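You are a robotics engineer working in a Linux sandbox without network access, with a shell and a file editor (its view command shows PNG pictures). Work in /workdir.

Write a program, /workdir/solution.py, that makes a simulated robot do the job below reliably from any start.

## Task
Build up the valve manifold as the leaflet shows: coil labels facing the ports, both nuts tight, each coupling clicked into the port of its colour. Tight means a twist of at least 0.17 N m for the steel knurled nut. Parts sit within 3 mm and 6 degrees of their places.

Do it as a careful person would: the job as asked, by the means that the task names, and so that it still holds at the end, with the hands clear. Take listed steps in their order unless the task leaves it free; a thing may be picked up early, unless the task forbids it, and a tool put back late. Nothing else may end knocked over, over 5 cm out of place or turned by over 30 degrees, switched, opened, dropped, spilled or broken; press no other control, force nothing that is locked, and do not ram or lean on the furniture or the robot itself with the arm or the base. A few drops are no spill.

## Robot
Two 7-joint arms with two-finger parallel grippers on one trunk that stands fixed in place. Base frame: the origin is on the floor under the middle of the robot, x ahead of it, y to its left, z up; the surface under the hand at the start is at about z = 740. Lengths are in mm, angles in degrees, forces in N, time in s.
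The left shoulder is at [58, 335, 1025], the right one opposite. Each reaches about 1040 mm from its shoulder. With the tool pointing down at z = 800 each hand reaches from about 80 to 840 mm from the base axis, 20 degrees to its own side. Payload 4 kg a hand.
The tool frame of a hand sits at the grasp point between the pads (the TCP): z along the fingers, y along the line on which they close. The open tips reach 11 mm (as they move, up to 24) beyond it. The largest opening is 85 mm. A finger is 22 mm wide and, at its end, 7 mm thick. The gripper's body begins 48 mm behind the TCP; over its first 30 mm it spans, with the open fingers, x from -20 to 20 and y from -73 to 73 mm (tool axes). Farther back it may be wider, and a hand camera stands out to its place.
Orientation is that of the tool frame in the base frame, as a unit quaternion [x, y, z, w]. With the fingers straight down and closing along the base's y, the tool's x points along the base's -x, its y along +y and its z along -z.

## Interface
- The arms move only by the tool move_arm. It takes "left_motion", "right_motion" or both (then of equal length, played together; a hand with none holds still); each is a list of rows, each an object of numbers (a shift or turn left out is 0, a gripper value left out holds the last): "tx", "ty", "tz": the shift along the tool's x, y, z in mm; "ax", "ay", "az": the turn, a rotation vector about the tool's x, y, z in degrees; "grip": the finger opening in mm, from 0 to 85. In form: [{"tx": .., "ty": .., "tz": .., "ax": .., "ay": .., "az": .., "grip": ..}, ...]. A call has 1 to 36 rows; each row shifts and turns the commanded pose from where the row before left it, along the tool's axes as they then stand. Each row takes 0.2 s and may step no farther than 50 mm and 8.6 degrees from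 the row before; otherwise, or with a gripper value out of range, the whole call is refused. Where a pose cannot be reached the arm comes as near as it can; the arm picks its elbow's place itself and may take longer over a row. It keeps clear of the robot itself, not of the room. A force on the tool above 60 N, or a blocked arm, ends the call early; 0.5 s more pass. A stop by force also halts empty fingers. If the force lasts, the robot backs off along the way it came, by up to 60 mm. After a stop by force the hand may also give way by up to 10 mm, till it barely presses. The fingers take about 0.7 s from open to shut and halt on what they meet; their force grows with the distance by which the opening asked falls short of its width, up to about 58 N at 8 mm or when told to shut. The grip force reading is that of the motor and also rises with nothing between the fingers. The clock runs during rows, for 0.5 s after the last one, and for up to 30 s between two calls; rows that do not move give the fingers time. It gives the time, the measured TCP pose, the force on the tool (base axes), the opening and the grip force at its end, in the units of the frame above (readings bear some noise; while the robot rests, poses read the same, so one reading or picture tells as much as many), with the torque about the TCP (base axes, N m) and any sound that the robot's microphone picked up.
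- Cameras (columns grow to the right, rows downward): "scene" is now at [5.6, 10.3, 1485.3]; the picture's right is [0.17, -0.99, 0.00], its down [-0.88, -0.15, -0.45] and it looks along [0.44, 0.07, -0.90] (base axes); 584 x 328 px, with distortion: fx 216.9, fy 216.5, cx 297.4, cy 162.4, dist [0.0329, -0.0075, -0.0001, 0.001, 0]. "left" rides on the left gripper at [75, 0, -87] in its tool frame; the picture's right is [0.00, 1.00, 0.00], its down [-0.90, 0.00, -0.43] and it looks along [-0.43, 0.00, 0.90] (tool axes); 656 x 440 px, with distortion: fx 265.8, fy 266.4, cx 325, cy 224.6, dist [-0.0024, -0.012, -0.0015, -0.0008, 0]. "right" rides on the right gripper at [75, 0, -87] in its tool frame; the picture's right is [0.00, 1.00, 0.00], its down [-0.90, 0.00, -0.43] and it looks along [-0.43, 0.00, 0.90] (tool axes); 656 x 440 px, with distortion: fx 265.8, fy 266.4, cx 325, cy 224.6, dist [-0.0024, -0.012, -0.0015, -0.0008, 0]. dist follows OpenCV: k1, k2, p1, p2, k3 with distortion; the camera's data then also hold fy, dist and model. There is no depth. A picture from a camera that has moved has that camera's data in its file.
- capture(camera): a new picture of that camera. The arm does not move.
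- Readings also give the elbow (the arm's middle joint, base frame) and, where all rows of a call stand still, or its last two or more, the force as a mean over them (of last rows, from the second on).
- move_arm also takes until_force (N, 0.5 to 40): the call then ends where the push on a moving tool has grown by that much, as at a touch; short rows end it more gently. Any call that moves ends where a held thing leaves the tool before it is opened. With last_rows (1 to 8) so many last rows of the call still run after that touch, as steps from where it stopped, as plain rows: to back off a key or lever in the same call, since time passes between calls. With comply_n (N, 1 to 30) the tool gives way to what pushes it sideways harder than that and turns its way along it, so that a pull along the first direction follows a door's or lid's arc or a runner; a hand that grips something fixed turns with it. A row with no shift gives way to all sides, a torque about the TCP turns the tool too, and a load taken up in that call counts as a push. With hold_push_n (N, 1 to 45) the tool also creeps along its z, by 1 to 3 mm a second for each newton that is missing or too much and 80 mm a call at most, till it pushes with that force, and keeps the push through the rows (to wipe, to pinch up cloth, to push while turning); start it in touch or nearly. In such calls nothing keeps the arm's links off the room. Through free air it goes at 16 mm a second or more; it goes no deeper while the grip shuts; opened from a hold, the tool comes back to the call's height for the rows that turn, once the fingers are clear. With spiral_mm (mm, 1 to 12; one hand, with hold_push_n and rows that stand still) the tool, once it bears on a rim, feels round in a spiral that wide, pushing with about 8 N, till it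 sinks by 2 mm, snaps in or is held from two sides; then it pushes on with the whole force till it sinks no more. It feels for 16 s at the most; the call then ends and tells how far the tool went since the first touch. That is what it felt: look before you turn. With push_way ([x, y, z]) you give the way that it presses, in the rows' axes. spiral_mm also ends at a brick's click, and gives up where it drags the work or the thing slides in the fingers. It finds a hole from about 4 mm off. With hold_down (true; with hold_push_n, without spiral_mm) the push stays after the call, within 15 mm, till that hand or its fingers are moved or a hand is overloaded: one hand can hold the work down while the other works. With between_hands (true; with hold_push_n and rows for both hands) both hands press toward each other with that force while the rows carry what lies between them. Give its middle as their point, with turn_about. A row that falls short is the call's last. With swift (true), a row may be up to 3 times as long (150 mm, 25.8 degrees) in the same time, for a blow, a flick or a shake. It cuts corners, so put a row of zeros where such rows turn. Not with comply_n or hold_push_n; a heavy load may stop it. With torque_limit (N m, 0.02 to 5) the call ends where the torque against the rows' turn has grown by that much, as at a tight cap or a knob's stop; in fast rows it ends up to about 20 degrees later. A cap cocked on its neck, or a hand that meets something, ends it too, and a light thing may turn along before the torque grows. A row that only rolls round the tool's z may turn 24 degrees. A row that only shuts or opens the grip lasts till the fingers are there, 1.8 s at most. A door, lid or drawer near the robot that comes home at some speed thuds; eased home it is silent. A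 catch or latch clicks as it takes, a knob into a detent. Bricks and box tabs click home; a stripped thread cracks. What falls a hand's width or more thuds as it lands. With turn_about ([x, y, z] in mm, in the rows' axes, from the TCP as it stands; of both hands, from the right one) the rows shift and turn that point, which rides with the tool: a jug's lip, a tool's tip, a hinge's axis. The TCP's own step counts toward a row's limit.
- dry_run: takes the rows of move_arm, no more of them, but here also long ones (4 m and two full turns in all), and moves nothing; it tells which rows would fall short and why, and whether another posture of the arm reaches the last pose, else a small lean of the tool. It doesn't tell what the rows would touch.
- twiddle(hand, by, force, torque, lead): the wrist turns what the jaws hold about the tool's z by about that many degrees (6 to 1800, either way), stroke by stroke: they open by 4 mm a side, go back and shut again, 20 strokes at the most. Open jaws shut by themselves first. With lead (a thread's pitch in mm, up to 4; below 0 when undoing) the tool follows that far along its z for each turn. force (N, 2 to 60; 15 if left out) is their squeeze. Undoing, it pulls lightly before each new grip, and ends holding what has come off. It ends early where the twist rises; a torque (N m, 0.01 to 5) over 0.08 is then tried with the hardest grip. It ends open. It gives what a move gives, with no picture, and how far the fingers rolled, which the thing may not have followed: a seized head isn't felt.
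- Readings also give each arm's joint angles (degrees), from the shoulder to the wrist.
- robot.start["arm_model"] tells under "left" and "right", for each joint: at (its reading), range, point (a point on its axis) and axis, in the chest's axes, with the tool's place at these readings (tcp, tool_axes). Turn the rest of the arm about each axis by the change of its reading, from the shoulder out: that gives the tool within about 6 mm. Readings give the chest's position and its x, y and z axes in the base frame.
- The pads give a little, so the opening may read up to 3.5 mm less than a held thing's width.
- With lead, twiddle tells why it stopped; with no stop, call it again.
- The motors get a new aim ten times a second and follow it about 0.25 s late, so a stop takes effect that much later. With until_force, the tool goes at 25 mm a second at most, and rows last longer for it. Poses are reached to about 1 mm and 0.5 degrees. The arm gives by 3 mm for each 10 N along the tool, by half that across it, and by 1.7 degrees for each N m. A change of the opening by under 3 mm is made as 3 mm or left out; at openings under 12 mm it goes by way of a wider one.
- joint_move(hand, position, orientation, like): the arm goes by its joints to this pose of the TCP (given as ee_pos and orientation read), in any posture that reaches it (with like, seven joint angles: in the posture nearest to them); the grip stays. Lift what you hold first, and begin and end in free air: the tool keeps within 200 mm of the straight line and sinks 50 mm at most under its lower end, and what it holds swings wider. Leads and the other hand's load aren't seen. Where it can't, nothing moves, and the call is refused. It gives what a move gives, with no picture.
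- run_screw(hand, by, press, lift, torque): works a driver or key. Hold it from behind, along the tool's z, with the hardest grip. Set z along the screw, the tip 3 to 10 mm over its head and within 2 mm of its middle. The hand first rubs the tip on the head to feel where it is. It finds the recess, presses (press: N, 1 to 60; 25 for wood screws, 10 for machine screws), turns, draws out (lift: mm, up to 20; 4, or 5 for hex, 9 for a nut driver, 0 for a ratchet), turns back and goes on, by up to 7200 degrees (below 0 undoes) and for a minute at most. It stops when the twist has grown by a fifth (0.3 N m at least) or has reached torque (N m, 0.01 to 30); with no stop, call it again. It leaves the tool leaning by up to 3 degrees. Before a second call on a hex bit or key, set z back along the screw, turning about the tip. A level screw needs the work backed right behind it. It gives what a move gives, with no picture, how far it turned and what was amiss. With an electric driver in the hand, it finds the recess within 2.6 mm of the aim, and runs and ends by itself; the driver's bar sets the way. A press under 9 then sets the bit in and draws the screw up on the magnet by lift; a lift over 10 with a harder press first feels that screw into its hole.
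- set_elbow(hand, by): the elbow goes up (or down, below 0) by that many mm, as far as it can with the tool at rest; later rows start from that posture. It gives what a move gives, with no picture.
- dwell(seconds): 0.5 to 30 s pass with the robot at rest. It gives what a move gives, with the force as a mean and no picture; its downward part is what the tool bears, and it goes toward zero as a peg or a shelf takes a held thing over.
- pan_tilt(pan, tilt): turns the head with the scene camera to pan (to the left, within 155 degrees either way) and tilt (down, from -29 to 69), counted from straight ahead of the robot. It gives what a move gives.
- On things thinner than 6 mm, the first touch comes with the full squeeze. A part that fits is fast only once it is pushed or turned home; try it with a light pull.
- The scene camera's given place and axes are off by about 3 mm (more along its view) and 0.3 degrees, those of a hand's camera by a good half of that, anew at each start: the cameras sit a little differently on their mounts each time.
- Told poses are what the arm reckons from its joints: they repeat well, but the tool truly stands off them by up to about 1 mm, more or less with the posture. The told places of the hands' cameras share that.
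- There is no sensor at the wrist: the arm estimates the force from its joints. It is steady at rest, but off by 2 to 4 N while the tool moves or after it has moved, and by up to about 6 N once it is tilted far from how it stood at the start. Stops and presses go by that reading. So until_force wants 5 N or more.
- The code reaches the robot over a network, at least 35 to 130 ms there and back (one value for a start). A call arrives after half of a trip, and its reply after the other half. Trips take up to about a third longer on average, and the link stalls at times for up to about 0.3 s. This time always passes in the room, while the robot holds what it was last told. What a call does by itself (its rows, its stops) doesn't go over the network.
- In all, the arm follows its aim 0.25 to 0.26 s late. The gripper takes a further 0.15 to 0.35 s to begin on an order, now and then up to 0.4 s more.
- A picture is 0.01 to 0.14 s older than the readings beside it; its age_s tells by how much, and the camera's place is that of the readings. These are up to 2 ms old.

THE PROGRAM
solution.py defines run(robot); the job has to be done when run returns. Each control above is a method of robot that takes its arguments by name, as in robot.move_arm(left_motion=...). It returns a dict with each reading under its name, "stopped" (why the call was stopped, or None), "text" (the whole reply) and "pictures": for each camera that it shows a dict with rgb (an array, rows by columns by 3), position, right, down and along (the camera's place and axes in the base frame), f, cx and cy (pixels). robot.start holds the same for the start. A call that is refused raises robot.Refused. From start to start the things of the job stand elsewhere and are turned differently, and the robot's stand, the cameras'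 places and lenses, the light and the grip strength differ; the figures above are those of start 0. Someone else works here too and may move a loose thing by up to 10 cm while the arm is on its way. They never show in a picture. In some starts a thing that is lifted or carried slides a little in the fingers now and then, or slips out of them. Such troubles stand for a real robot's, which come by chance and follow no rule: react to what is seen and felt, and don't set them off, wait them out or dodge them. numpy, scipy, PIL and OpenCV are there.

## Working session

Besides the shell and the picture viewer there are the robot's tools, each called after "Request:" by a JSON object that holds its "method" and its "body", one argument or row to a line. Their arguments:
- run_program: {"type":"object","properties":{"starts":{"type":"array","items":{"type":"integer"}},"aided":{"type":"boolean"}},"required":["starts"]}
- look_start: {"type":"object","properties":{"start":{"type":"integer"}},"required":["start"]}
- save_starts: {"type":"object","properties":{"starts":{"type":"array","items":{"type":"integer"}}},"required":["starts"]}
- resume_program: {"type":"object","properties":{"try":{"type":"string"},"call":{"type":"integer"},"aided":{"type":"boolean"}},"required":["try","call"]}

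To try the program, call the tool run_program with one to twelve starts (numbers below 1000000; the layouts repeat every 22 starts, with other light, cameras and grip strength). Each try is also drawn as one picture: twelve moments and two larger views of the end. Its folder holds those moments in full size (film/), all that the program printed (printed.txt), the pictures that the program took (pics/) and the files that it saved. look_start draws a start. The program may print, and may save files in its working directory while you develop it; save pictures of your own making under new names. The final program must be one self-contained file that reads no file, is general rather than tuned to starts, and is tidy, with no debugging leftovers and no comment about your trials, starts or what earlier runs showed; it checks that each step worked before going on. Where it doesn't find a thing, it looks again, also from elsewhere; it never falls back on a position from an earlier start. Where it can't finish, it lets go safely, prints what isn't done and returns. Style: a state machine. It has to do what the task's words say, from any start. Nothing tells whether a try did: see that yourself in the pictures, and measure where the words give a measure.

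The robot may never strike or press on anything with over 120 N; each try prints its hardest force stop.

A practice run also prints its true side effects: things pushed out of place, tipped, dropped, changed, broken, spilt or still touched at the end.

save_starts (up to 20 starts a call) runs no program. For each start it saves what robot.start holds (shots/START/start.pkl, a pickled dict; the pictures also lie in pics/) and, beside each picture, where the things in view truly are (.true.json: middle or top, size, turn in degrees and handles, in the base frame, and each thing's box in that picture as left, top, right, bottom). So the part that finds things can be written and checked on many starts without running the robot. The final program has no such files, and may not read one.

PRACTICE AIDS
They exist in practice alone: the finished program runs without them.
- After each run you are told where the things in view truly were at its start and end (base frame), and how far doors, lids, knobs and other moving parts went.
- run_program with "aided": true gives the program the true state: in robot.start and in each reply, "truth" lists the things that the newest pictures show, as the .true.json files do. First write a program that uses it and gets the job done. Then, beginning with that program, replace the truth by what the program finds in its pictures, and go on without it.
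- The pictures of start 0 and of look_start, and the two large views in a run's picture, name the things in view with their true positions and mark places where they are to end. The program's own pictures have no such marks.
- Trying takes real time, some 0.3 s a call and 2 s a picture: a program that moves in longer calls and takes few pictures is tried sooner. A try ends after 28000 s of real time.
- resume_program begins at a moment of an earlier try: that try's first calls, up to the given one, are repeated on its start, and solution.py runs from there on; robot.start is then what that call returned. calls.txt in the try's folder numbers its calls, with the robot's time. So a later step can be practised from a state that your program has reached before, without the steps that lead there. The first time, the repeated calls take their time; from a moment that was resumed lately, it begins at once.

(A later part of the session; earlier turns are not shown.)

```bash
cd /workdir && cat src/40_vision.py src/45_bench.py
```

```text
# ---------------------------------------------------------------- pictures and model fitting

EDGE_WAYS = 8
COLOURS = {     # least and most of: hue, saturation and brightness with the bench as white, and mm to the next edge
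    "red": ((-20, 0.35, 0.15, 0), (15, 1, 9, 999)),
    "green": ((100, 0.25, 0.15, 0), (165, 1, 9, 999)),
    "blue": ((200, 0.38, 0.15, 0), (245, 1, 9, 999)),
    "brass": ((28, 0.35, 0.15, 0), (58, 1, 9, 999)),
    "slate": ((195, 0.1, 0.2, 0), (245, 0.38, 9, 999)),
    "black": ((-60, 0, 0, 0), (300, 0.4, 0.48, 999)),
    "steel": ((-60, 0, 0, 0), (300, 0.2, 9, 7))}


def rows_and_columns(pixels):
    return np.intp(pixels.imag + 0.5), np.intp(pixels.real + 0.5)


class View:
    """A picture of a hand's camera, with the pose of the hand that took it."""

    def __init__(self, picture, camera, tool, opening, load=None):
        self.camera, self.tool, self.rgb = camera, tool, np.ascontiguousarray(picture["rgb"], np.uint8)
        self.focal = np.array([picture["f"], picture.get("fy", picture["f"])])
        self.centre = complex(picture["cx"], picture["cy"])
        self.lens = np.asarray(picture.get("dist", np.zeros(5)), float)
        self.hand = [Body(finger_shape(round(opening)), tool)]          # and what it holds
        if load:
            self.hand.append(Body(load.shape, tool @ load.pose))

    @property
    def pose(self):
        return self.tool @ self.camera.pose

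    @property
    def eye(self):
        return self.pose[:3, 3]

    @cached_property
    def smooth(self):
        return cv2.GaussianBlur(self.rgb.astype(np.float32), (0, 0), 0.8)

    @cached_property
    def grey(self):
        """The colour of the bench in this picture."""
        samples = self.smooth[::4, ::4].reshape(-1, 3)
        brightness = samples.mean(1)
        plain = (brightness > 0.35 * np.percentile(brightness, 80)) & (np.ptp(samples, axis=1) < 0.3 * brightness)
        return np.median(samples[plain] if plain.any() else samples, 0) + 1

    @cached_property
    def edge_distances(self):
        """For each direction of edges, how far each pixel is from one, in quarter pixels."""
        dx, dy = cv2.Sobel(self.smooth, cv2.CV_32F, 1, 0), cv2.Sobel(self.smooth, cv2.CV_32F, 0, 1)
        xx, yy, xy = (np.einsum("ijk,ijk->ij", a, b) for a, b in ((dx, dx), (dy, dy), (dx, dy)))
        strength = np.sqrt(xx + yy)
        strength *= 20 / max(np.median(strength[::3, ::3]), 5)
        way = np.arctan2(*(cv2.GaussianBlur(part, (0, 0), 0.7) for part in (2 * xy, xx - yy))) / 2
        edges = cv2.Canny(np.int16(strength * np.cos(way)), np.int16(strength * np.sin(way)), 40, 80, L2gradient=True) > 0
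        blanks = (~edges | (np.abs(np.cos(way - k * np.pi / EDGE_WAYS)) < 0.92) for k in range(EDGE_WAYS))
        return np.uint8([np.minimum(255, 4 * cv2.distanceTransform(np.uint8(blank), cv2.DIST_L2, 3)) for blank in blanks])

    def project(self, points):
        """The pixels of points, as complex numbers: column + row * j."""
        back = inverse(self.pose)
        x, y, depth = back[:3, :3] @ points.reshape(-1, 3).T + back[:3, 3:]
        depth = np.maximum(depth, 0.5 * np.hypot(x, y))
        x, y = x / depth, y / depth
        k1, k2, p1, p2, k3 = self.lens
        r2 = x * x + y * y
        bend = 1 + r2 * (k1 + r2 * (k2 + r2 * k3)) + 2 * p1 * y + 2 * p2 * x
        pixels = (x * bend + p2 * r2) * self.focal[0] + (y * bend + p1 * r2) * (1j * self.focal[1]) + self.centre
        return pixels.reshape(points.shape[:-1])

    def scale(self, point):
        """Pixels per mm at the point."""
        return self.focal[0] / max(50, apply(inverse(self.pose), point)[2])

    def within(self, pixels, border=4):
        row, column = np.divide(self.rgb.shape[:2], 2)
        return (np.abs(pixels.real - column) < column - border) & (np.abs(pixels.imag - row) < row - border)

    def unhidden(self, points, others, but=None):
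        """Which points are in the picture, and behind neither the hand nor the other bodies."""
        seen, eye = self.within(self.project(points)), self.eye
        for body in (*self.hand, *others):
            if body is not but and seen.any():
                seen[seen] = ~body.hides(points[seen], eye)
        return seen

    def colours(self, points):
        """For each colour, at which points the picture has it."""
        rows, columns = rows_and_columns(self.project(points))
        hue, saturation, brightness = cv2.cvtColor(self.smooth[None, rows, columns] / self.grey, cv2.COLOR_RGB2HSV)[0].T
        to_edge = self.edge_distances.min(0)[rows, columns] / 4 * norm(points - self.eye, axis=1) / self.focal[0]
        looks = np.stack([(hue + 60) % 360 - 60, saturation, brightness, to_edge])
        return np.array([((looks >= np.c_[list(least)]) & (looks <= np.c_[list(most)])).all(0) for least, most in COLOURS.values()])

    def contour(self, body, others):
        """The body's visible lines: points in its own frame, their pixels and the normals there."""
        local, tangents = body.shape.contour(apply(inverse(body.pose), self.eye))
        seen = self.unhidden(apply(body.pose, local), others, but=body)
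        local, tangents = local[seen], tangents[seen]
        pixels = self.project(apply(body.pose, local))
        along = self.project(apply(body.pose, local + 0.2 * tangents)) - pixels
        return local, pixels, 1j * np.exp(1j * np.angle(along))

    def shows(self, body, others):
        """Whether most of the body is in sight."""
        return self.within(self.project(body.middle), 20) and self.unhidden(apply(body.pose, body.shape.skin), others).mean() > 0.7

    def edge_hits(self, body, others, shifts, slack):
        """For each shift of the body, how many points of its contour lie on edges, and how many are in view."""
        local, _, normals = self.contour(body, others)
        stride = 1 + len(local) // 80 if len(shifts) > 1 else 1
        pixels = self.project(apply(body.pose, local[::stride]) + shifts[:, None])
        ways = np.intp(np.round(np.angle(normals[::stride]) * EDGE_WAYS / np.pi)) % EDGE_WAYS
        seen = self.within(pixels)
        miss = self.edge_distances[(ways, *rows_and_columns(pixels * seen))] / (4 * np.hypot(2, slack * self.scale(body.middle)))
        weights = 1 / np.sqrt(np.bincount(ways)[ways] + 3)          # long straight sides don't outvote the ends
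        weights *= len(local) / (weights.sum() + 1e-9)
        return (seen * np.maximum(0, 1 - miss * miss)) @ weights, seen @ weights

    def nearest_edges(self, pixels, normals, reach):
        """For each contour point, the offset of the edge that goes best with it, and a weight."""
        offsets = np.arange(-reach - 1, reach + 1.1, 0.5)
        spots = pixels[:, None] + normals[:, None] * np.add.outer((-1.5j, 0, 1.5j), offsets).ravel()
        values = cv2.remap(self.smooth, np.float32(spots.real), np.float32(spots.imag), cv2.INTER_LINEAR,
                           borderMode=cv2.BORDER_REPLICATE).reshape(len(pixels), 3, len(offsets), 3).mean(1)
        strength, offsets = norm(values[:, 2:] - values[:, :-2], axis=2), offsets[2:-2]
        before, here, after = strength[:, :-2], strength[:, 1:-1], strength[:, 2:]
        merit = (here >= before) * (here > after) * np.sqrt(here) * np.exp(-(offsets / reach) ** 2)
        pick = np.arange(len(pixels)), merit.argmax(1)
        bend = np.minimum(before[pick] - 2 * here[pick] + after[pick], -1e-6)
        found = offsets[pick[1]] + np.clip(0.25 * (before[pick] - after[pick]) / bend, -0.25, 0.25)
        return found, (merit[pick] > 0) * here[pick] ** 2 / (here[pick] ** 2 + 5.0 ** 2)


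def has_slid(view):
    """Whether the part in the hand shows clearly off the place where it was gripped."""
    load, slides = view.hand[1], np.arange(-6, 6.1, 0.5)
    across = unit(np.cross(view.tool[:3, 1], load.middle - view.eye))
    scores = support(load, [view], (), np.outer(slides, across))
    return scores.max() > scores[np.abs(slides) <= 1].max() + 0.15


def best_views(views, point, others, count=6):
    """The nearest views that have the point in plain sight."""
    clear = [view for view in views if view.within(view.project(point), 15) and view.unhidden(point[None], others)[0]]
    return sorted(clear, key=lambda view: norm(view.eye - point))[:count]


def support(body, views, others, shifts=np.zeros((1, 3)), slack=0.5):
    """For each shift of the body, the share of its contour that lies within about slack mm of an edge."""
    hits, seen = np.sum([np.zeros((2, len(shifts)))] + [view.edge_hits(body, others, shifts, slack) for view in views], 0)
    return hits / (seen + 10)


def sharpness(body, views, others):
    """The share of the body's contour that lies on edges to within a part of a pixel."""
    contours = [(view, *view.contour(body, others)[1:]) for view in views]
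    found = [view.nearest_edges(pixels, normals, 2) for view, pixels, normals in contours if len(pixels)]
    offsets, weights = np.hstack(found + [np.zeros((2, 5))])
    return (weights * np.exp(-(offsets / 0.7) ** 2)).mean()


def colour_shares(points, views, others):
    """For each colour and point, the share of the views that show it there, the near ones counting most."""
    votes, voters = np.zeros((len(COLOURS), len(points))), np.zeros(len(points))
    for view in views:
        seen = view.unhidden(points, others)
        if seen.any():
            weight = (300 / norm(points[seen] - view.eye, axis=1)) ** 2
            votes[:, seen] += weight * view.colours(points[seen])
            voters[seen] += weight
    return dict(zip(COLOURS, votes / (voters + 0.1)))


class Play:
    """The freedom of some bodies to move as one: likely shifts and turns along the axes of a frame."""

    def __init__(self, bodies, frame, spread):
        self.bodies, self.frame = bodies, frame
        self.ways = np.diag(spread)[np.nonzero(spread)]
        self.poses = [inverse(frame) @ body.pose for body in bodies]

    def take_up(self, amounts):
        moved = self.frame @ twist(amounts @ self.ways)
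        for body, pose in zip(self.bodies, self.poses):
            body.pose = moved @ pose


def adjust(plays, sightings, others, reaches):
    """Takes up the plays till, for each sighting (view, body), the body's contour lies on the picture's edges."""
    ends = np.cumsum([len(play.ways) for play in plays])
    amounts = np.zeros(ends[-1])

    def motion(amounts):
        for play, share in zip(plays, np.split(amounts, ends)):
            play.take_up(share)
        return np.concatenate([((view.project(apply(body.pose, local)) - pixels) / normals).real
                               for view, body, local, pixels, normals in contours])

    for reach in reaches:
        contours = [(view, body, *view.contour(body, others)) for view, body in sightings]
        contours = [contour for contour in contours if len(contour[-1])]
        if not contours:
            return
        wanted, trust = np.hstack([view.nearest_edges(pixels, normals, reach) for view, _, _, pixels, normals in contours])
        rates = np.stack([motion(amounts + 0.01 * way) / 0.01 for way in np.eye(len(amounts))], 1)
        step = np.zeros(len(amounts))
        for scale in np.geomspace(reach, 0.4 + reach / 5, 6):
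            weighted = rates.T * trust / (1 + ((wanted - rates @ step) / scale) ** 2) ** 2
            step = np.linalg.solve(weighted @ rates + np.eye(len(step)), weighted @ wanted - amounts)
        amounts += step
        motion(amounts)


# ---------------------------------------------------------------- what is on the bench

CELL = 3.0                          # of the grids on which things are sought
PROBE_HEIGHT = 6.0                  # each part is solid at this height, however it lies
WORK_AREA = (290, -680), (900, 400)
POOR_MATCH, FAIR_MATCH, GOOD_MATCH = 0.3, 0.42, 0.52        # shares of a thing's contour that lie on edges


def calibrate(camera, views, opening):
    """Sets the camera's place on its hand from where it sees the pads."""
    pads, views = Body(pad_shape(opening), np.eye(4)), [copy(view) for view in views]
    for view in views:
        view.tool, view.hand = np.eye(4), []
    shifts = grid(*[np.arange(-9, 9.1, 1.5)] * 3)
    camera.pose = shift(*-shifts[support(pads, views, (), shifts, slack=1).argmax()]) @ camera.pose
    adjust([Play([camera], camera.pose, (3, 3, 3, 0, 0, 0.05))], list(product(views, [pads])), (), (3, 2, 2))
    return support(pads, views, ())[0]


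def patches(cells, mask):
    """The cells of each connected patch of the mask."""
    count, labels = cv2.connectedComponents(np.uint8(mask))
    cells, labels = cells[mask], labels[mask]
    return [cells[labels == label] for label in range(1, count)]


def footprint(body):
    """A filter that averages over the cells well inside a body that rests at the origin."""
    span = np.arange(-(body.shape.reach // CELL), body.shape.reach // CELL + 1) * CELL
    inside = body.distance(grid(span, span, [PROBE_HEIGHT + 0.5])) < -0.9
    return inside.reshape(len(span), -1) / inside.sum()


def marking(thing, views, others):
    """The credit for a thing's marks, where the views show them."""
    return sum(0.2 * colour_shares(apply(thing.pose, points), views, others)[colour].mean() for colour, points in thing.kind.marks)


class Bench:
    """What is known of the bench, the manifold and the parts."""

    def __init__(self):
        self.height, self.wall = 740.0, 490.0
        self.manifold, self.ports = [], {}
        self.leaflet = []
        self.area = WORK_AREA
        self.things = []

    def obstacles(self, but=None):
        return [body for body in self.manifold + self.leaflet + self.things if body is not but]

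    def loose(self):
        return [thing for thing in self.things if not thing.fitted and thing.kind is not HOLDER]

    def missing(self):
        return [kind for kind in KINDS for _ in range(kind.count - sum(thing.kind is kind for thing in self.things))]

    def has_room_for(self, thing):
        in_pocket = thing.kind is PLUNGER and abs(thing.lowest - self.height - HOLDER_POCKETS[0, 2]) < 1
        return not any(thing.overlaps(body) for body in self.obstacles() if not (in_pocket and body.shape is HOLDER.shape))

    def colour_maps(self, views, area, height, shelves=()):
        """A grid at that height over the bench and the shelves, and for each colour the share of views that show it there."""
        xs, ys = (np.arange(low, high, CELL) for low, high in zip(*area))
        cells = grid(xs, ys, [self.height + height])
        for shelf in shelves:
            top = shelf.middle[2] + shelf.shape.extent[2]
            cells[shelf.distance(cells * (1, 1, 0) + (top - 1) * Z) < 0, 2] = top + height
        shares = colour_shares(cells, views, self.obstacles())
        return cells.reshape(len(xs), -1, 3), {colour: share.reshape(len(xs), -1) for colour, share in shares.items()}

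    def find_manifold(self, views):
        """Looks for the three coloured rings in a row."""
        cells, shares = self.colour_maps(views, WORK_AREA, BLOCK_HEIGHT)
        spots = [[(patch.mean(0), colour) for patch in patches(cells, cv2.blur(shares[colour], (7, 7)) > 0.3)]
                 for colour in PORT_COLOURS]
        found = []
        for trio in product(*spots):
            for row in permutations(trio):
                (left, middle, right), colours = zip(*row)
                if abs(norm(left - right) - 2 * STATIONS[0]) < 12 and norm(left + right - 2 * middle) < 16:
                    block = Body(BLOCK, shift(*middle) @ turn((heading(left - right) - 90) * Z) @ shift(-PORT_X))
                    near = best_views(views, middle, (), 8)
                    adjust([Play([block], block.pose, (4, 4, 4, 0, 0, 3))], list(product(near, [block])), (), (5, 3, 2))
                    found.append((support(block, near, ())[0], block, colours))
        score, block, colours = max(found, key=lambda entry: entry[0], default=(0, None, None))
        if score > 0.55:
            self.manifold = [block] + [Body(STUD, block.pose @ shift(y=y)) for y in STUDS]
            self.ports = dict(zip(colours, STATIONS))
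            self.height, self.wall = block.pose[2, 3] - BLOCK_HEIGHT, block.pose[1, 3] + 700
            self.area = block.pose[:2, 3] + (-380, -520), block.pose[:2, 3] + (260, 540)

    def find_leaflet(self, views):
        """It stands behind the manifold."""
        middle = self.manifold[0].pose @ shift(215, 0, -BLOCK_HEIGHT)
        near = sorted(views, key=lambda view: norm((view.eye - middle[:3, 3]) * (1, 0.5, 1)))[:10]
        shifts, found = grid(np.arange(-100, 101, 3), np.arange(-160, 161, 5), [0]), []
        for spin in np.arange(-21, 21.1, 1.5):
            leaflet = Body(LEAFLET, middle @ turn(spin * Z))
            scores = support(leaflet, near, (), shifts, slack=3)
            found.append((scores.max(), Body(LEAFLET, shift(*shifts[scores.argmax()]) @ leaflet.pose)))
        score, leaflet = max(found, key=lambda entry: entry[0])
        self.leaflet = [leaflet] * bool(score > FAIR_MATCH)

    def guesses(self, kind, rest, views, cells, share):
        """Likely poses of things that rest in this way, the best first: the colour is right and the outline meets edges."""
        period, spots = kind.period(rest), []
        tiles = cells[..., 0] // 36 * 1000 + cells[..., 1] // 36
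        for spin in np.linspace(0, period, max(1, period // (3 if kind.shape.reach > 60 else 15)), endpoint=False):
            stance = turn(spin * Z) @ rest
            covered = cv2.filter2D(share, -1, footprint(Thing(kind, stance))) > (0.7 if kind.colour == "steel" else 0.45)
            spots += [(stance, cells[covered & (tiles == tile)] - PROBE_HEIGHT * Z) for tile in np.unique(tiles[covered])]
        if kind is PLUNGER and rest is kind.rests[0]:
            spots += [(rest, pocket[None]) for holder in self.things if holder.kind is HOLDER
                      for pocket in apply(holder.pose, HOLDER_POCKETS)]
        near = lru_cache(None)(lambda *place: best_views(views, np.array(place), (), 4))
        found = []
        for stance, places in spots:
            middle = np.round(places.mean(0) / 12) * 12
            scores = support(Thing(kind, shift(*middle) @ stance), near(*middle), (), places - middle, slack=2.5)
            found.append((scores.max(), Thing(kind, shift(*places[scores.argmax()]) @ stance)))
        return [thing for score, thing in sorted(found, key=lambda entry: -entry[0]) if score > 0.3]

    def settle(self, thing, views):
        """Fits the place and heading of a thing at rest to the views, and notes how well it matches them.

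        The arms' reckonings differ a little, so it is fitted for each camera by itself, that of the first view last."""
        others, matches = self.obstacles(but=thing), []
        for camera in reversed(dict.fromkeys(view.camera for view in views)):
            own = [view for view in views if view.camera is camera]
            adjust([thing.play(3, 0, 8)], list(product(own, [thing])), others, (4, 3, 2))
            matches += [support(thing, own, others)[0]] * len(own)
        thing.match = np.mean(matches or 0) + marking(thing, views, others)

    def candidates(self, kind, views, cells, share, tidy):
        """Things of a kind that the views seem to show, the best match first."""
        wanted, found, good = self.missing().count(kind), [], 0
        for rest in kind.rests:
            good *= tidy
            guesses = self.guesses(kind, rest, views, cells, share) if good < wanted else []
            for _ in range(wanted + 3):
                if not guesses or good >= wanted:
                    break
                rivals = [thing for thing in guesses if norm(thing.middle - guesses[0].middle) < 20][:8]
                for thing in rivals:
                    self.settle(thing, best_views(views, thing.middle, ()))
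                best = max(rivals, key=lambda thing: thing.match)
                if self.has_room_for(best):
                    found.append(best)
                    good += best.match > GOOD_MATCH
                guesses = [thing for thing in guesses[1:] if not thing.overlaps(best)]
        return sorted(found, key=lambda thing: -thing.match)

    def seek(self, views, area, least_match, tidy):
        """Adds the missing things that the views show, and returns those that are worth a closer look.

        On a tidy bench nothing lies on the block or the holder, and the usual way to rest is taken if it matches."""
        shelves = [] if tidy else self.manifold[:1] + [thing for thing in self.things if thing.kind is HOLDER]
        cells, shares = self.colour_maps(views, area, PROBE_HEIGHT, shelves)
        doubts = []
        for kind in dict.fromkeys(self.missing()):
            if kind.colour == "steel":
                cells, shares = self.colour_maps(views, area, PROBE_HEIGHT, shelves)
            for thing in self.candidates(kind, views, cells, shares[kind.colour], tidy):
                if kind in self.missing() and self.has_room_for(thing):
                    (self.things if thing.match > least_match else doubts).append(thing)
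        return sorted((thing for thing in doubts if thing.match > POOR_MATCH), key=lambda thing: -thing.match)

    def review(self, view, point, least_match):
        """Fits the loose things round the point afresh, and returns those that are no longer there."""
        gone, shifts = [], grid(np.arange(-4, 4.1), np.arange(-4, 4.1), [0])
        for thing in self.things:
            others = self.obstacles(but=thing)
            if not thing.fitted and thing.distance(point[None])[0] < 150 and view.shows(thing, others):
                scores = support(thing, [view], others, shifts, slack=1) - 0.02 * norm(shifts, axis=1)
                thing.pose = shift(*shifts[scores.argmax()]) @ thing.pose
                self.settle(thing, [view])
                if thing.match < least_match * thing.kind.plainness:
                    gone.append(thing)
        return gone

    def pinpoint(self, thing, views):
        """Fits a thing to close views of one camera, and notes how well it matches the last of them."""
        others = self.obstacles(but=thing)
        adjust([thing.play(1.5, 0.5, 3)], list(product(views, [thing])), others, (3, 2, 2))
        thing.match = support(thing, views[-1:], others)[0]

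    def orient(self, thing, views):
        """Weighs which way round the views show a thing, and turns it to the likelier way."""
        others, rivals, merits = self.obstacles(but=thing), (thing, thing.end_for_end()), []
        for rival in rivals:
            adjust([rival.play(3, 0.5, 8)], list(product(views, [rival])), others, (4, 3, 2))
            rival.match = support(rival, views, others)[0]
            merits.append(0.0)
            for view in views:
                fit = copy(rival)
                if abs(fit.pose[2, 2]) < 0.9:
                    adjust([fit.play(1.5, 0.5, 3)], [(view, fit)], others, (2, 2))
                merits[-1] += sharpness(fit, [view], others) + marking(fit, [view], others)
        evidence = thing.evidence + merits[0] - merits[1]
        best = rivals[int(evidence < 0)]
        thing.pose, thing.match, thing.evidence = best.pose, best.match, abs(evidence)

    def on_axis(self, thing, place, views, rises=(0,), spins=(0,)):
        """The fitted thing as the views show it, sought at these heights over its place and these turns about it."""
        others, turns = self.obstacles(but=thing), thing.kind is COIL
        part = max((Thing(thing.kind, place @ shift(z=rise) @ turn(spin * Z)) for rise in rises for spin in spins if turns or not spin),
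                   key=lambda part: support(part, views, others, slack=1)[0])
        adjust([Play([part], part.pose, (0.5, 0.5, 2, 0.7, 0.7, 4 * turns))], list(product(views, [part])), others, (4, 3, 2))
        part.match = support(part, views, others)[0]
        return part

    def as_seen(self, pose, view):
        """A pose on the manifold, corrected by where this view shows the manifold."""
        bodies = [copy(body) for body in self.manifold]
        adjust([Play(bodies, shift(*pose[:3, 3]), (1.5, 1.5, 1, 0.1, 0.1, 0.2))], list(product([view], bodies)),
               bodies + self.things, (4, 3, 2))
        change = bodies[0].pose @ inverse(self.manifold[0].pose)
        return shift(*apply(change, pose[:3, 3])) @ turn(heading(change[:3, 0]) * Z) @ shift(*-pose[:3, 3]) @ pose
```

```bash
cd /workdir && cat src/50_arm.py src/55_travel.py
```

```text
# ---------------------------------------------------------------- the arms

ROW_KEYS = ("tx", "ty", "tz", "ax", "ay", "az")
ROW_TURN = 8.2
MOST_ROWS = 36
MOST_STRAIN = 4.5
TOUCH = 12.0                        # N


class Hitch(Exception):
    """A step did not go as planned."""


def lean_and_spin(pose):
    """A tool's orientation as a spin about the vertical followed by a lean (a level rotation vector)."""
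    lean = unit(np.cross(-Z, pose[:3, 2])) * angle(-Z, pose[:3, 2])
    return lean, heading((turn(-lean) @ pose @ DOWN)[:3, 0])


def tool_pose(position, lean, spin):
    return shift(*position) @ turn(lean) @ turn(spin * Z) @ DOWN


def straight(start, goal, step):
    """Poses along the straight way from start to goal, each at most one row from the last."""
    move, rotation = goal[:3, 3] - start[:3, 3], rotvec(inverse(start) @ goal)
    count = int(max(1, np.ceil(norm(move) / step), np.ceil(norm(rotation) / ROW_TURN)))
    return [shift(*move * k / count) @ start @ turn(rotation * k / count) for k in range(1, count + 1)]


class Kinematics:
    """Foresees an arm's postures. With all joints at zero it stands straight up; they twist and bend by turns."""

    SWIVELS = np.radians([0, -12, 12, -25, 25, -40, 40])[:, None]

    def __init__(self, model, chest):
        self.chest = chest
        self.at, self.limits, self.points, self.axes = (np.array(model[key], float)
                                                        for key in ("at", "range", "point", "axis"))
        self.limits[[3, 5], 0] = 8            # elbow and wrist stay bent
        self.tool = shift(*model["tcp"])
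        self.tool[:3, :3] = Rotation.from_matrix(np.transpose(model["tool_axes"])).as_matrix()
        self.shoulder = apply(chest, self.points[1])
        self.upper, self.fore, self.hand = norm(np.diff([*self.points[[1, 3, 5]], model["tcp"]], axis=0), axis=1)
        self.upright, rates, _ = self.forward(np.zeros(7))
        self.signs = np.sign(rates[3:].sum(0))
        self.lane = [-np.inf, np.inf]         # the range of y that elbow, wrist and tool keep to

    def forward(self, joints):
        """The tool's pose, its rates of change with the joints, and the places of elbow, wrist and tool."""
        frame, points, axes = self.chest, [], []
        for point, axis, change in zip(self.points, self.axes, joints - self.at):
            points.append(apply(frame, point))
            axes.append(frame[:3, :3] @ axis)
            link = turn(axis * change)
            link[:3, 3] = point - link[:3, :3] @ point
            frame = frame @ link
        tool = frame @ self.tool
        rates = np.vstack([np.radians(np.cross(axes, tool[:3, 3] - points)).T, np.transpose(axes)])
        return tool, rates, np.array([points[3], points[5], tool[:3, 3]])

    def stray(self, places):
        """How far elbow, wrist and tool lie outside the arm's lane. The elbow, which is hard to foresee,
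        keeps further in, and off the neck."""
        stray = np.maximum(self.lane[0] - places[..., 1], places[..., 1] - self.lane[1])
        stray[..., 0] = np.maximum(stray[..., 0] + 30, 200 - norm(places[..., 0, :2], axis=-1))
        return stray

    def follow(self, joints, poses):
        """The joints after these poses, each reached with the least joint motion; None if the arm would bind."""
        tool, rates, places = self.forward(joints)
        leeway = np.maximum(0, self.stray(places) + 3)
        low, high = np.minimum(self.limits[:, 0] + 4, joints - 1), np.maximum(self.limits[:, 1] - 4, joints + 1)
        for pose in poses:
            before = joints
            for _ in range(3):
                error = np.r_[pose[:3, 3] - tool[:3, 3], rotvec(pose @ inverse(tool))]
                if norm(error) < 0.5:
                    break
                joints = joints + rates.T @ np.linalg.solve(rates @ rates.T + 1e-4 * np.eye(6), error)
                tool, rates, places = self.forward(joints)
            if (joints < low).any() or (joints > high).any() or np.abs(joints - before).max() > 14:
                return None
            if places[0, 2] < self.shoulder[2] or (self.stray(places) > leeway).any():
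                return None
        return joints

    def strain(self, joints):
        """How awkward postures are: near a joint's end, stretched, with a straight wrist or a swung elbow."""
        spare = np.minimum(joints - self.limits[:, 0], self.limits[:, 1] - joints)
        return ((np.maximum(0, (22, 20, 22, 12, 22, 14, 20) - spare) ** 2).sum(-1) / 40
                + (np.maximum(0, (12, 32, 32) - joints[..., 1::2]) ** 2).sum(-1) / 70 + (joints[..., 2] / 75) ** 2)

    def wrist(self, pose):
        """Where the wrist is, from the shoulder."""
        return pose[:3, 3] - self.hand * pose[:3, 2] - self.shoulder

    def raised(self, joints, pose, height):
        """The joints after going straight up from a pose; None if the arm would bind."""
        return self.follow(joints, straight(pose, shift(z=height) @ pose, 20))

    def posture(self, pose):
        """The strain and the joints of the easiest posture with the elbow up; the strain is inf out of reach."""
        wrist = self.wrist(pose)
        span, out = norm(wrist), unit(wrist)
        if not 260 < span < self.upper + self.fore - 5:
            return np.inf, None
        along = (self.upper ** 2 + span ** 2 - self.fore ** 2) / (2 * span)
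        up = unit(Z - out * out[2])
        bulge = up * np.cos(self.SWIVELS) + np.cross(out, up) * np.sin(self.SWIVELS)
        elbow = along * out + np.sqrt(self.upper ** 2 - along ** 2) * bulge
        hinge = np.cross(bulge, out)
        upper, fore = (np.stack([np.cross(hinge, z), hinge, z], -1) for z in (unit(elbow), unit(wrist - elbow)))
        hand = fore.transpose(0, 2, 1) @ pose[:3, :3] @ self.upright[:3, :3].T
        joints = np.c_[twist_bend_twist(upper), [angle(elbow[0], wrist - elbow[0])] * len(elbow), twist_bend_twist(hand)]
        joints = wrap(joints * self.signs)
        stray = self.stray(np.stack(np.broadcast_arrays(self.shoulder + elbow, self.shoulder + wrist, pose[:3, 3]), 1))
        strain = self.strain(joints) + (np.maximum(0, stray + 28) ** 2).sum(1) / 60
        return strain.min(), joints[strain.argmin()]


def twist_bend_twist(frames):
    return np.degrees([np.arctan2(frames[:, 1, 2], frames[:, 0, 2]), np.arccos(np.clip(frames[:, 2, 2], -1, 1)),
                       np.arctan2(frames[:, 2, 1], -frames[:, 2, 0])]).T


class Link:
    """The robot, and its newest readings."""

    def __init__(self, robot):
        self.robot, self.readings = robot, dict(robot.start)

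    def call(self, control, **arguments):
        try:
            reply = getattr(self.robot, control)(**arguments)
        except self.robot.Refused as refusal:
            raise Hitch(f"{control} was refused: {refusal}") from None
        self.readings.update(reply)
        return reply


class Arm:
    def __init__(self, link, name):
        self.link, self.name = link, name
        chest = shift(*link.readings["chest position"])
        chest[:3, :3] = np.transpose(link.readings["chest axes"])
        self.kinematics = Kinematics(link.readings["arm_model"][name], chest)
        self.side = np.sign(self.kinematics.shoulder[1])
        self.camera = Body(None, MOUNT)        # in the tool's frame
        self.aim = self.pose                   # where the rows given so far have sent the tool

    def reading(self, what):
        return np.array(self.link.readings[f"{self.name}_{what}"], float)

    @property
    def pose(self):
        pose = shift(*self.reading("ee_pos"))
        pose[:3, :3] = Rotation.from_quat(self.reading("orientation")).as_matrix()
        return pose

    @property
    def joints(self):
        return self.reading("joint angles")

    @property
    def opening(self):
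        return float(np.clip(self.reading("opening"), 0, OPEN + 1))

    def play(self, rows, **options):
        return self.link.call("move_arm", **{f"{self.name}_motion": rows}, **options)

    def follow(self, poses, grip=None, **options):
        """Sends the tool through the poses; returns why it was stopped, or None."""
        rows = []
        for pose in poses:
            step, self.aim = inverse(self.aim) @ pose, pose
            rows.append(dict(zip(ROW_KEYS, np.r_[step[:3, 3], rotvec(step)].round(4).tolist())))
        if grip is not None:
            rows[0]["grip"] = float(grip)
        for first in range(0, len(rows), MOST_ROWS):
            stopped = self.play(rows[first:first + MOST_ROWS], **options)["stopped"]
            if stopped:
                self.aim = self.pose
                return stopped
        return None

    def glide(self, poses, **options):
        """Moves through free air and comes to rest. The joints stick a little, so a small miss is only half believed."""
        stopped = self.follow(poses + poses[-1:], **options)
        if stopped:
            raise Hitch(f"the {self.name} hand was stopped: {stopped}")
        miss = inverse(self.aim) @ self.pose
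        miss = np.r_[miss[:3, 3], rotvec(miss)]
        self.aim = self.aim @ twist(miss * (0.5 if norm(miss) < 2 else 1))

    def move(self, goal, step=25.0, **options):
        self.glide(straight(self.aim, goal, step), **options)

    def lift(self, height):
        self.move(shift(z=height) @ self.aim, step=12)

    def lower(self, goal, step):
        """Goes over the goal and down to it, or till the hand touches something; returns how far short it stays."""
        above = shift(z=self.aim[2, 3] - goal[2, 3]) @ goal
        stopped = self.follow(straight(self.aim, above, step) + straight(above, goal, step), until_force=TOUCH)
        if stopped and "as much as was asked" not in stopped:
            raise Hitch(f"the {self.name} hand was stopped: {stopped}")
        return self.pose[2, 3] - goal[2, 3]

    def push(self, most):
        """Pushes along the tool in small steps, up to that force; tells whether something snapped in.

        The arm yields sideways under the load, so each step also sets the tool back on its line."""
        line, idle = self.pose, self.reading("contact_force")
        for _ in range(24):
            miss = inverse(self.pose) @ line
            stopped = self.follow([self.aim @ twist((miss[0, 3], miss[1, 3], 2.5, *rotvec(miss)))])
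            if "snap" in self.link.readings["text"]:
                return True
            if stopped or norm(self.reading("contact_force") - idle) > most:
                break
        return False

    def bear_down(self, force, rows):
        """Pushes along the tool, giving way sideways; returns what the robot tells of it."""
        return self.play([{"tz": 0.0}] * rows, hold_push_n=force, comply_n=2)["text"]

    def twiddle(self, degrees, torque):
        """Turns a nut down; returns how far the fingers rolled, and whether its twist rose to the torque."""
        text = self.link.call("twiddle", hand=self.name, by=float(degrees), torque=torque, lead=THREAD_PITCH)["text"]
        self.aim = self.pose
        rolled = re.search(r"fingers rolled: (-?[\d.]+)", text)
        return float(rolled[1]) if rolled else 0.0, "rose to the torque" in text

    def swing(self, goal, joints):
        """Goes by the joints, into the given posture."""
        reply = self.link.call("joint_move", hand=self.name, position=goal[:3, 3].tolist(), like=joints.tolist(),
                               orientation=Rotation.from_matrix(goal[:3, :3]).as_quat().tolist())
        self.aim = self.pose
        if reply["stopped"]:
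            raise Hitch(f"the {self.name} hand was stopped: {reply['stopped']}")

    def grip(self, opening):
        self.play([{"grip": float(np.clip(opening, 0, OPEN))}])

    def look(self, load=None):
        picture = self.link.call("capture", camera=self.name)["pictures"][self.name]
        return View(picture, self.camera, self.pose, self.opening, load)


# ---------------------------------------------------------------- getting about

class Pilot:
    """Takes a hand from place to place, clear of what is on the bench, while the other one waits aside."""

    HEADROOM = 20.0

    def __init__(self, arms, bench):
        self.arms, self.bench = arms, bench
        self.mark_lanes()

    def mark_lanes(self):
        """Keeps each arm off the other's berth, and the left one off the wall."""
        for arm in self.arms:
            arm.kinematics.lane = [-340, self.bench.wall - 90] if arm.side > 0 else [-850, 140]

    def berth(self, arm):
        """Where the hand waits."""
        place = (420, 350) if arm.side > 0 else (380, -590)
        return tool_pose((*place, self.bench.height + 270), 0 * Z, 150 * arm.side)

    def park(self, arm):
        if gap(arm.pose, self.berth(arm))[0] > 20:
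            self.cross(arm, self.berth(arm))

    def travel(self, arm, pose, height=0.0, load=None, grip=None):
        """Brings the tool to that height over the pose, in a posture in which it can go on down.

        load is what it holds, as a body in the tool's frame."""
        for other in self.arms:
            if other is not arm:
                self.park(other)
        self.cross(arm, pose, height, load, grip)
        goal = shift(z=height) @ pose
        if max(gap(arm.pose, goal)) > 2.5:
            arm.move(goal)
        if max(gap(arm.pose, goal)) > 4:
            raise Hitch(f"the {arm.name} hand falls short of its goal")

    def is_clear(self, arm, poses, load=None, margin=HEADROOM):
        carried = [Body(gripper_shape(OPEN if arm.opening > 55 else 55), np.eye(4)), Body(gripper_shape(10), np.eye(4))]
        obstacles = self.bench.obstacles()
        for pose, body in product(poses, carried + [load] * bool(load)):
            moved = Body(body.shape, pose @ body.pose)
            if moved.lowest < self.bench.height + margin or moved.clearance(obstacles, margin) < margin:
                return False
        return True

    def cross(self, arm, pose, height=0.0, load=None, grip=None):
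        kinematics, goal = arm.kinematics, shift(z=height) @ pose
        strain, posture = kinematics.posture(pose)
        posture = kinematics.raised(posture, pose, height) if strain < 2 * MOST_STRAIN else None
        if posture is None:
            raise Hitch(f"the {arm.name} hand can't reach its goal")
        for route in self.routes(arm, goal, load):
            joints = kinematics.follow(arm.joints, route + straight(goal, pose, 20))
            if joints is not None and kinematics.strain(joints) < strain + 1:
                return arm.glide(route, grip=grip)
        return self.change_posture(arm, goal, posture, load, grip)

    def routes(self, arm, goal, load):
        """Ways to the goal that rise no higher than need be: the hand spinning the short way, then the long way."""
        (lean, spin), (end_lean, end_spin) = lean_and_spin(arm.aim), lean_and_spin(goal)
        start, across = arm.aim[:3, 3], goal[:3, 3] - arm.aim[:3, 3]
        short = wrap(end_spin - spin)
        for swing in (short, short - 360 * np.sign(short)):
            count = int(max(norm(across) / (35 if load else 42), (abs(swing) + norm(end_lean - lean)) / ROW_TURN)) + 2
            line = [tool_pose(start + k * across, lean + k * (end_lean - lean), spin + k * swing)
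                    for k in np.linspace(0, 1, count)]
            needs = [next((rise for rise in range(0, 300, 20) if self.is_clear(arm, [shift(z=rise) @ pose], load)), 300)
                     for pose in line[1:-1]]
            apart = np.abs(np.subtract.outer(range(count), range(count)))
            rises = ([0, *needs, 0] - 20 * np.maximum(0, apart - 1)).max(1)
            way = [arm.aim] + [shift(z=rise) @ pose for rise, pose in zip(rises, line)] + [goal]
            yield [pose for here, there in zip(way, way[1:]) for pose in straight(here, there, 48)]

    def climb(self, arm, joints, pose):
        """The way up from a pose, and the joints at its top. A stretched arm is drawn in, a leaning hand is righted."""
        kinematics, way = arm.kinematics, [pose]
        while way[-1][2, 3] < self.bench.height + 230:
            pose = shift(z=20) @ way[-1]
            lean, spin = lean_and_spin(pose)
            steps = (pose, shift(*-12 * unit(kinematics.wrist(pose) * (1, 1, 0))) @ pose,
                     tool_pose(pose[:3, 3], unit(lean) * max(0, norm(lean) - 6), spin))
            options = [(kinematics.strain(after) + 0.2 * (step is not pose), after, step)
                       for step in steps for after in [kinematics.follow(joints, [step])] if after is not None]
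            if not options:
                break
            _, joints, pose = min(options, key=lambda option: option[0])
            way.append(pose)
        return way, joints

    def change_posture(self, arm, goal, posture, load, grip):
        """Goes up, swings by the joints (past a pose near the shoulder if need be) and comes down."""
        up, first = self.climb(arm, arm.joints, arm.aim)
        down, last = self.climb(arm, posture, goal)
        near = tool_pose((440, 220 * arm.side, self.bench.height + 270), 0 * Z, 160 * arm.side)
        arm.glide(up, grip=grip)
        sweep, _, places = map(np.array, zip(*map(arm.kinematics.forward, np.linspace(first, last, 25))))
        sag, stray = sweep[[0, -1], 2, 3].min() - sweep[:, 2, 3].min(), arm.kinematics.stray(places).max(1)
        if sag > 40 or stray.max() > max(0, stray[0] + 3) or not self.is_clear(arm, sweep, load):
            arm.swing(near, arm.kinematics.posture(near)[1])
        arm.swing(down[-1], last)
        arm.glide(down[::-1])

    def vantage(self, arm, point, distance, spin=None):
        """The nearest and least leaning pose from which the arm's camera sees the point past its fingers, or None."""
        bearing = heading(point - arm.kinematics.shoulder)
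        spin = bearing + 30 * arm.side if spin is None else spin
        for farther, lean in product((0, 30, 60), (0, 15, 30, 45)):
            facing = tool_pose(point, apply(turn(bearing * Z), -lean * Y), spin)
            pose = facing @ shift(*-MOUNT[:3, 3] - (distance + farther) * unit(Z - 0.27 * X))
            if arm.kinematics.posture(pose)[0] < 1.5 and self.is_clear(arm, [pose]):
                return pose
        return None

    def tour(self, arm, poses):
        """Pictures from the poses, the nearest one next."""
        poses, views = [pose for pose in poses if pose is not None], []
        while poses:
            self.travel(arm, poses.pop(np.argmin([gap(arm.aim, pose)[0] for pose in poses])), grip=OPEN)
            views.append(arm.look())
        return views

    def look_over(self, points, distance=255.0):
        """Pictures of the points, each taken by the arm on its side."""
        return [view for arm in self.arms for view in
                self.tour(arm, [self.vantage(arm, point, distance) for point in points if (point[1] > 0) == (arm.side > 0)])]

    def look_round(self, body, distance=160.0):
        """Four close pictures of a body by one camera; if it lies, two from either end."""
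        options = []
        for arm, half_turn in product(self.arms, (0, 180)):
            spin = half_turn + (heading(body.pose[:3, 2]) + 90 if abs(body.pose[2, 2]) < 0.9 else 45 * arm.side)
            points = body.middle + apply(turn(spin * Z), grid((-10, 45), (-75, 75), [0]))
            poses = [self.vantage(arm, point, distance, spin) for point in points]
            cost = sum(20 if pose is None else arm.kinematics.posture(pose)[0] + (pose[2, 3] - body.middle[2]) / 30
                       + gap(arm.aim, pose)[0] / 1000 for pose in poses)
            options.append((cost, arm, poses))
        return self.tour(*min(options, key=lambda option: option[0])[1:])
```

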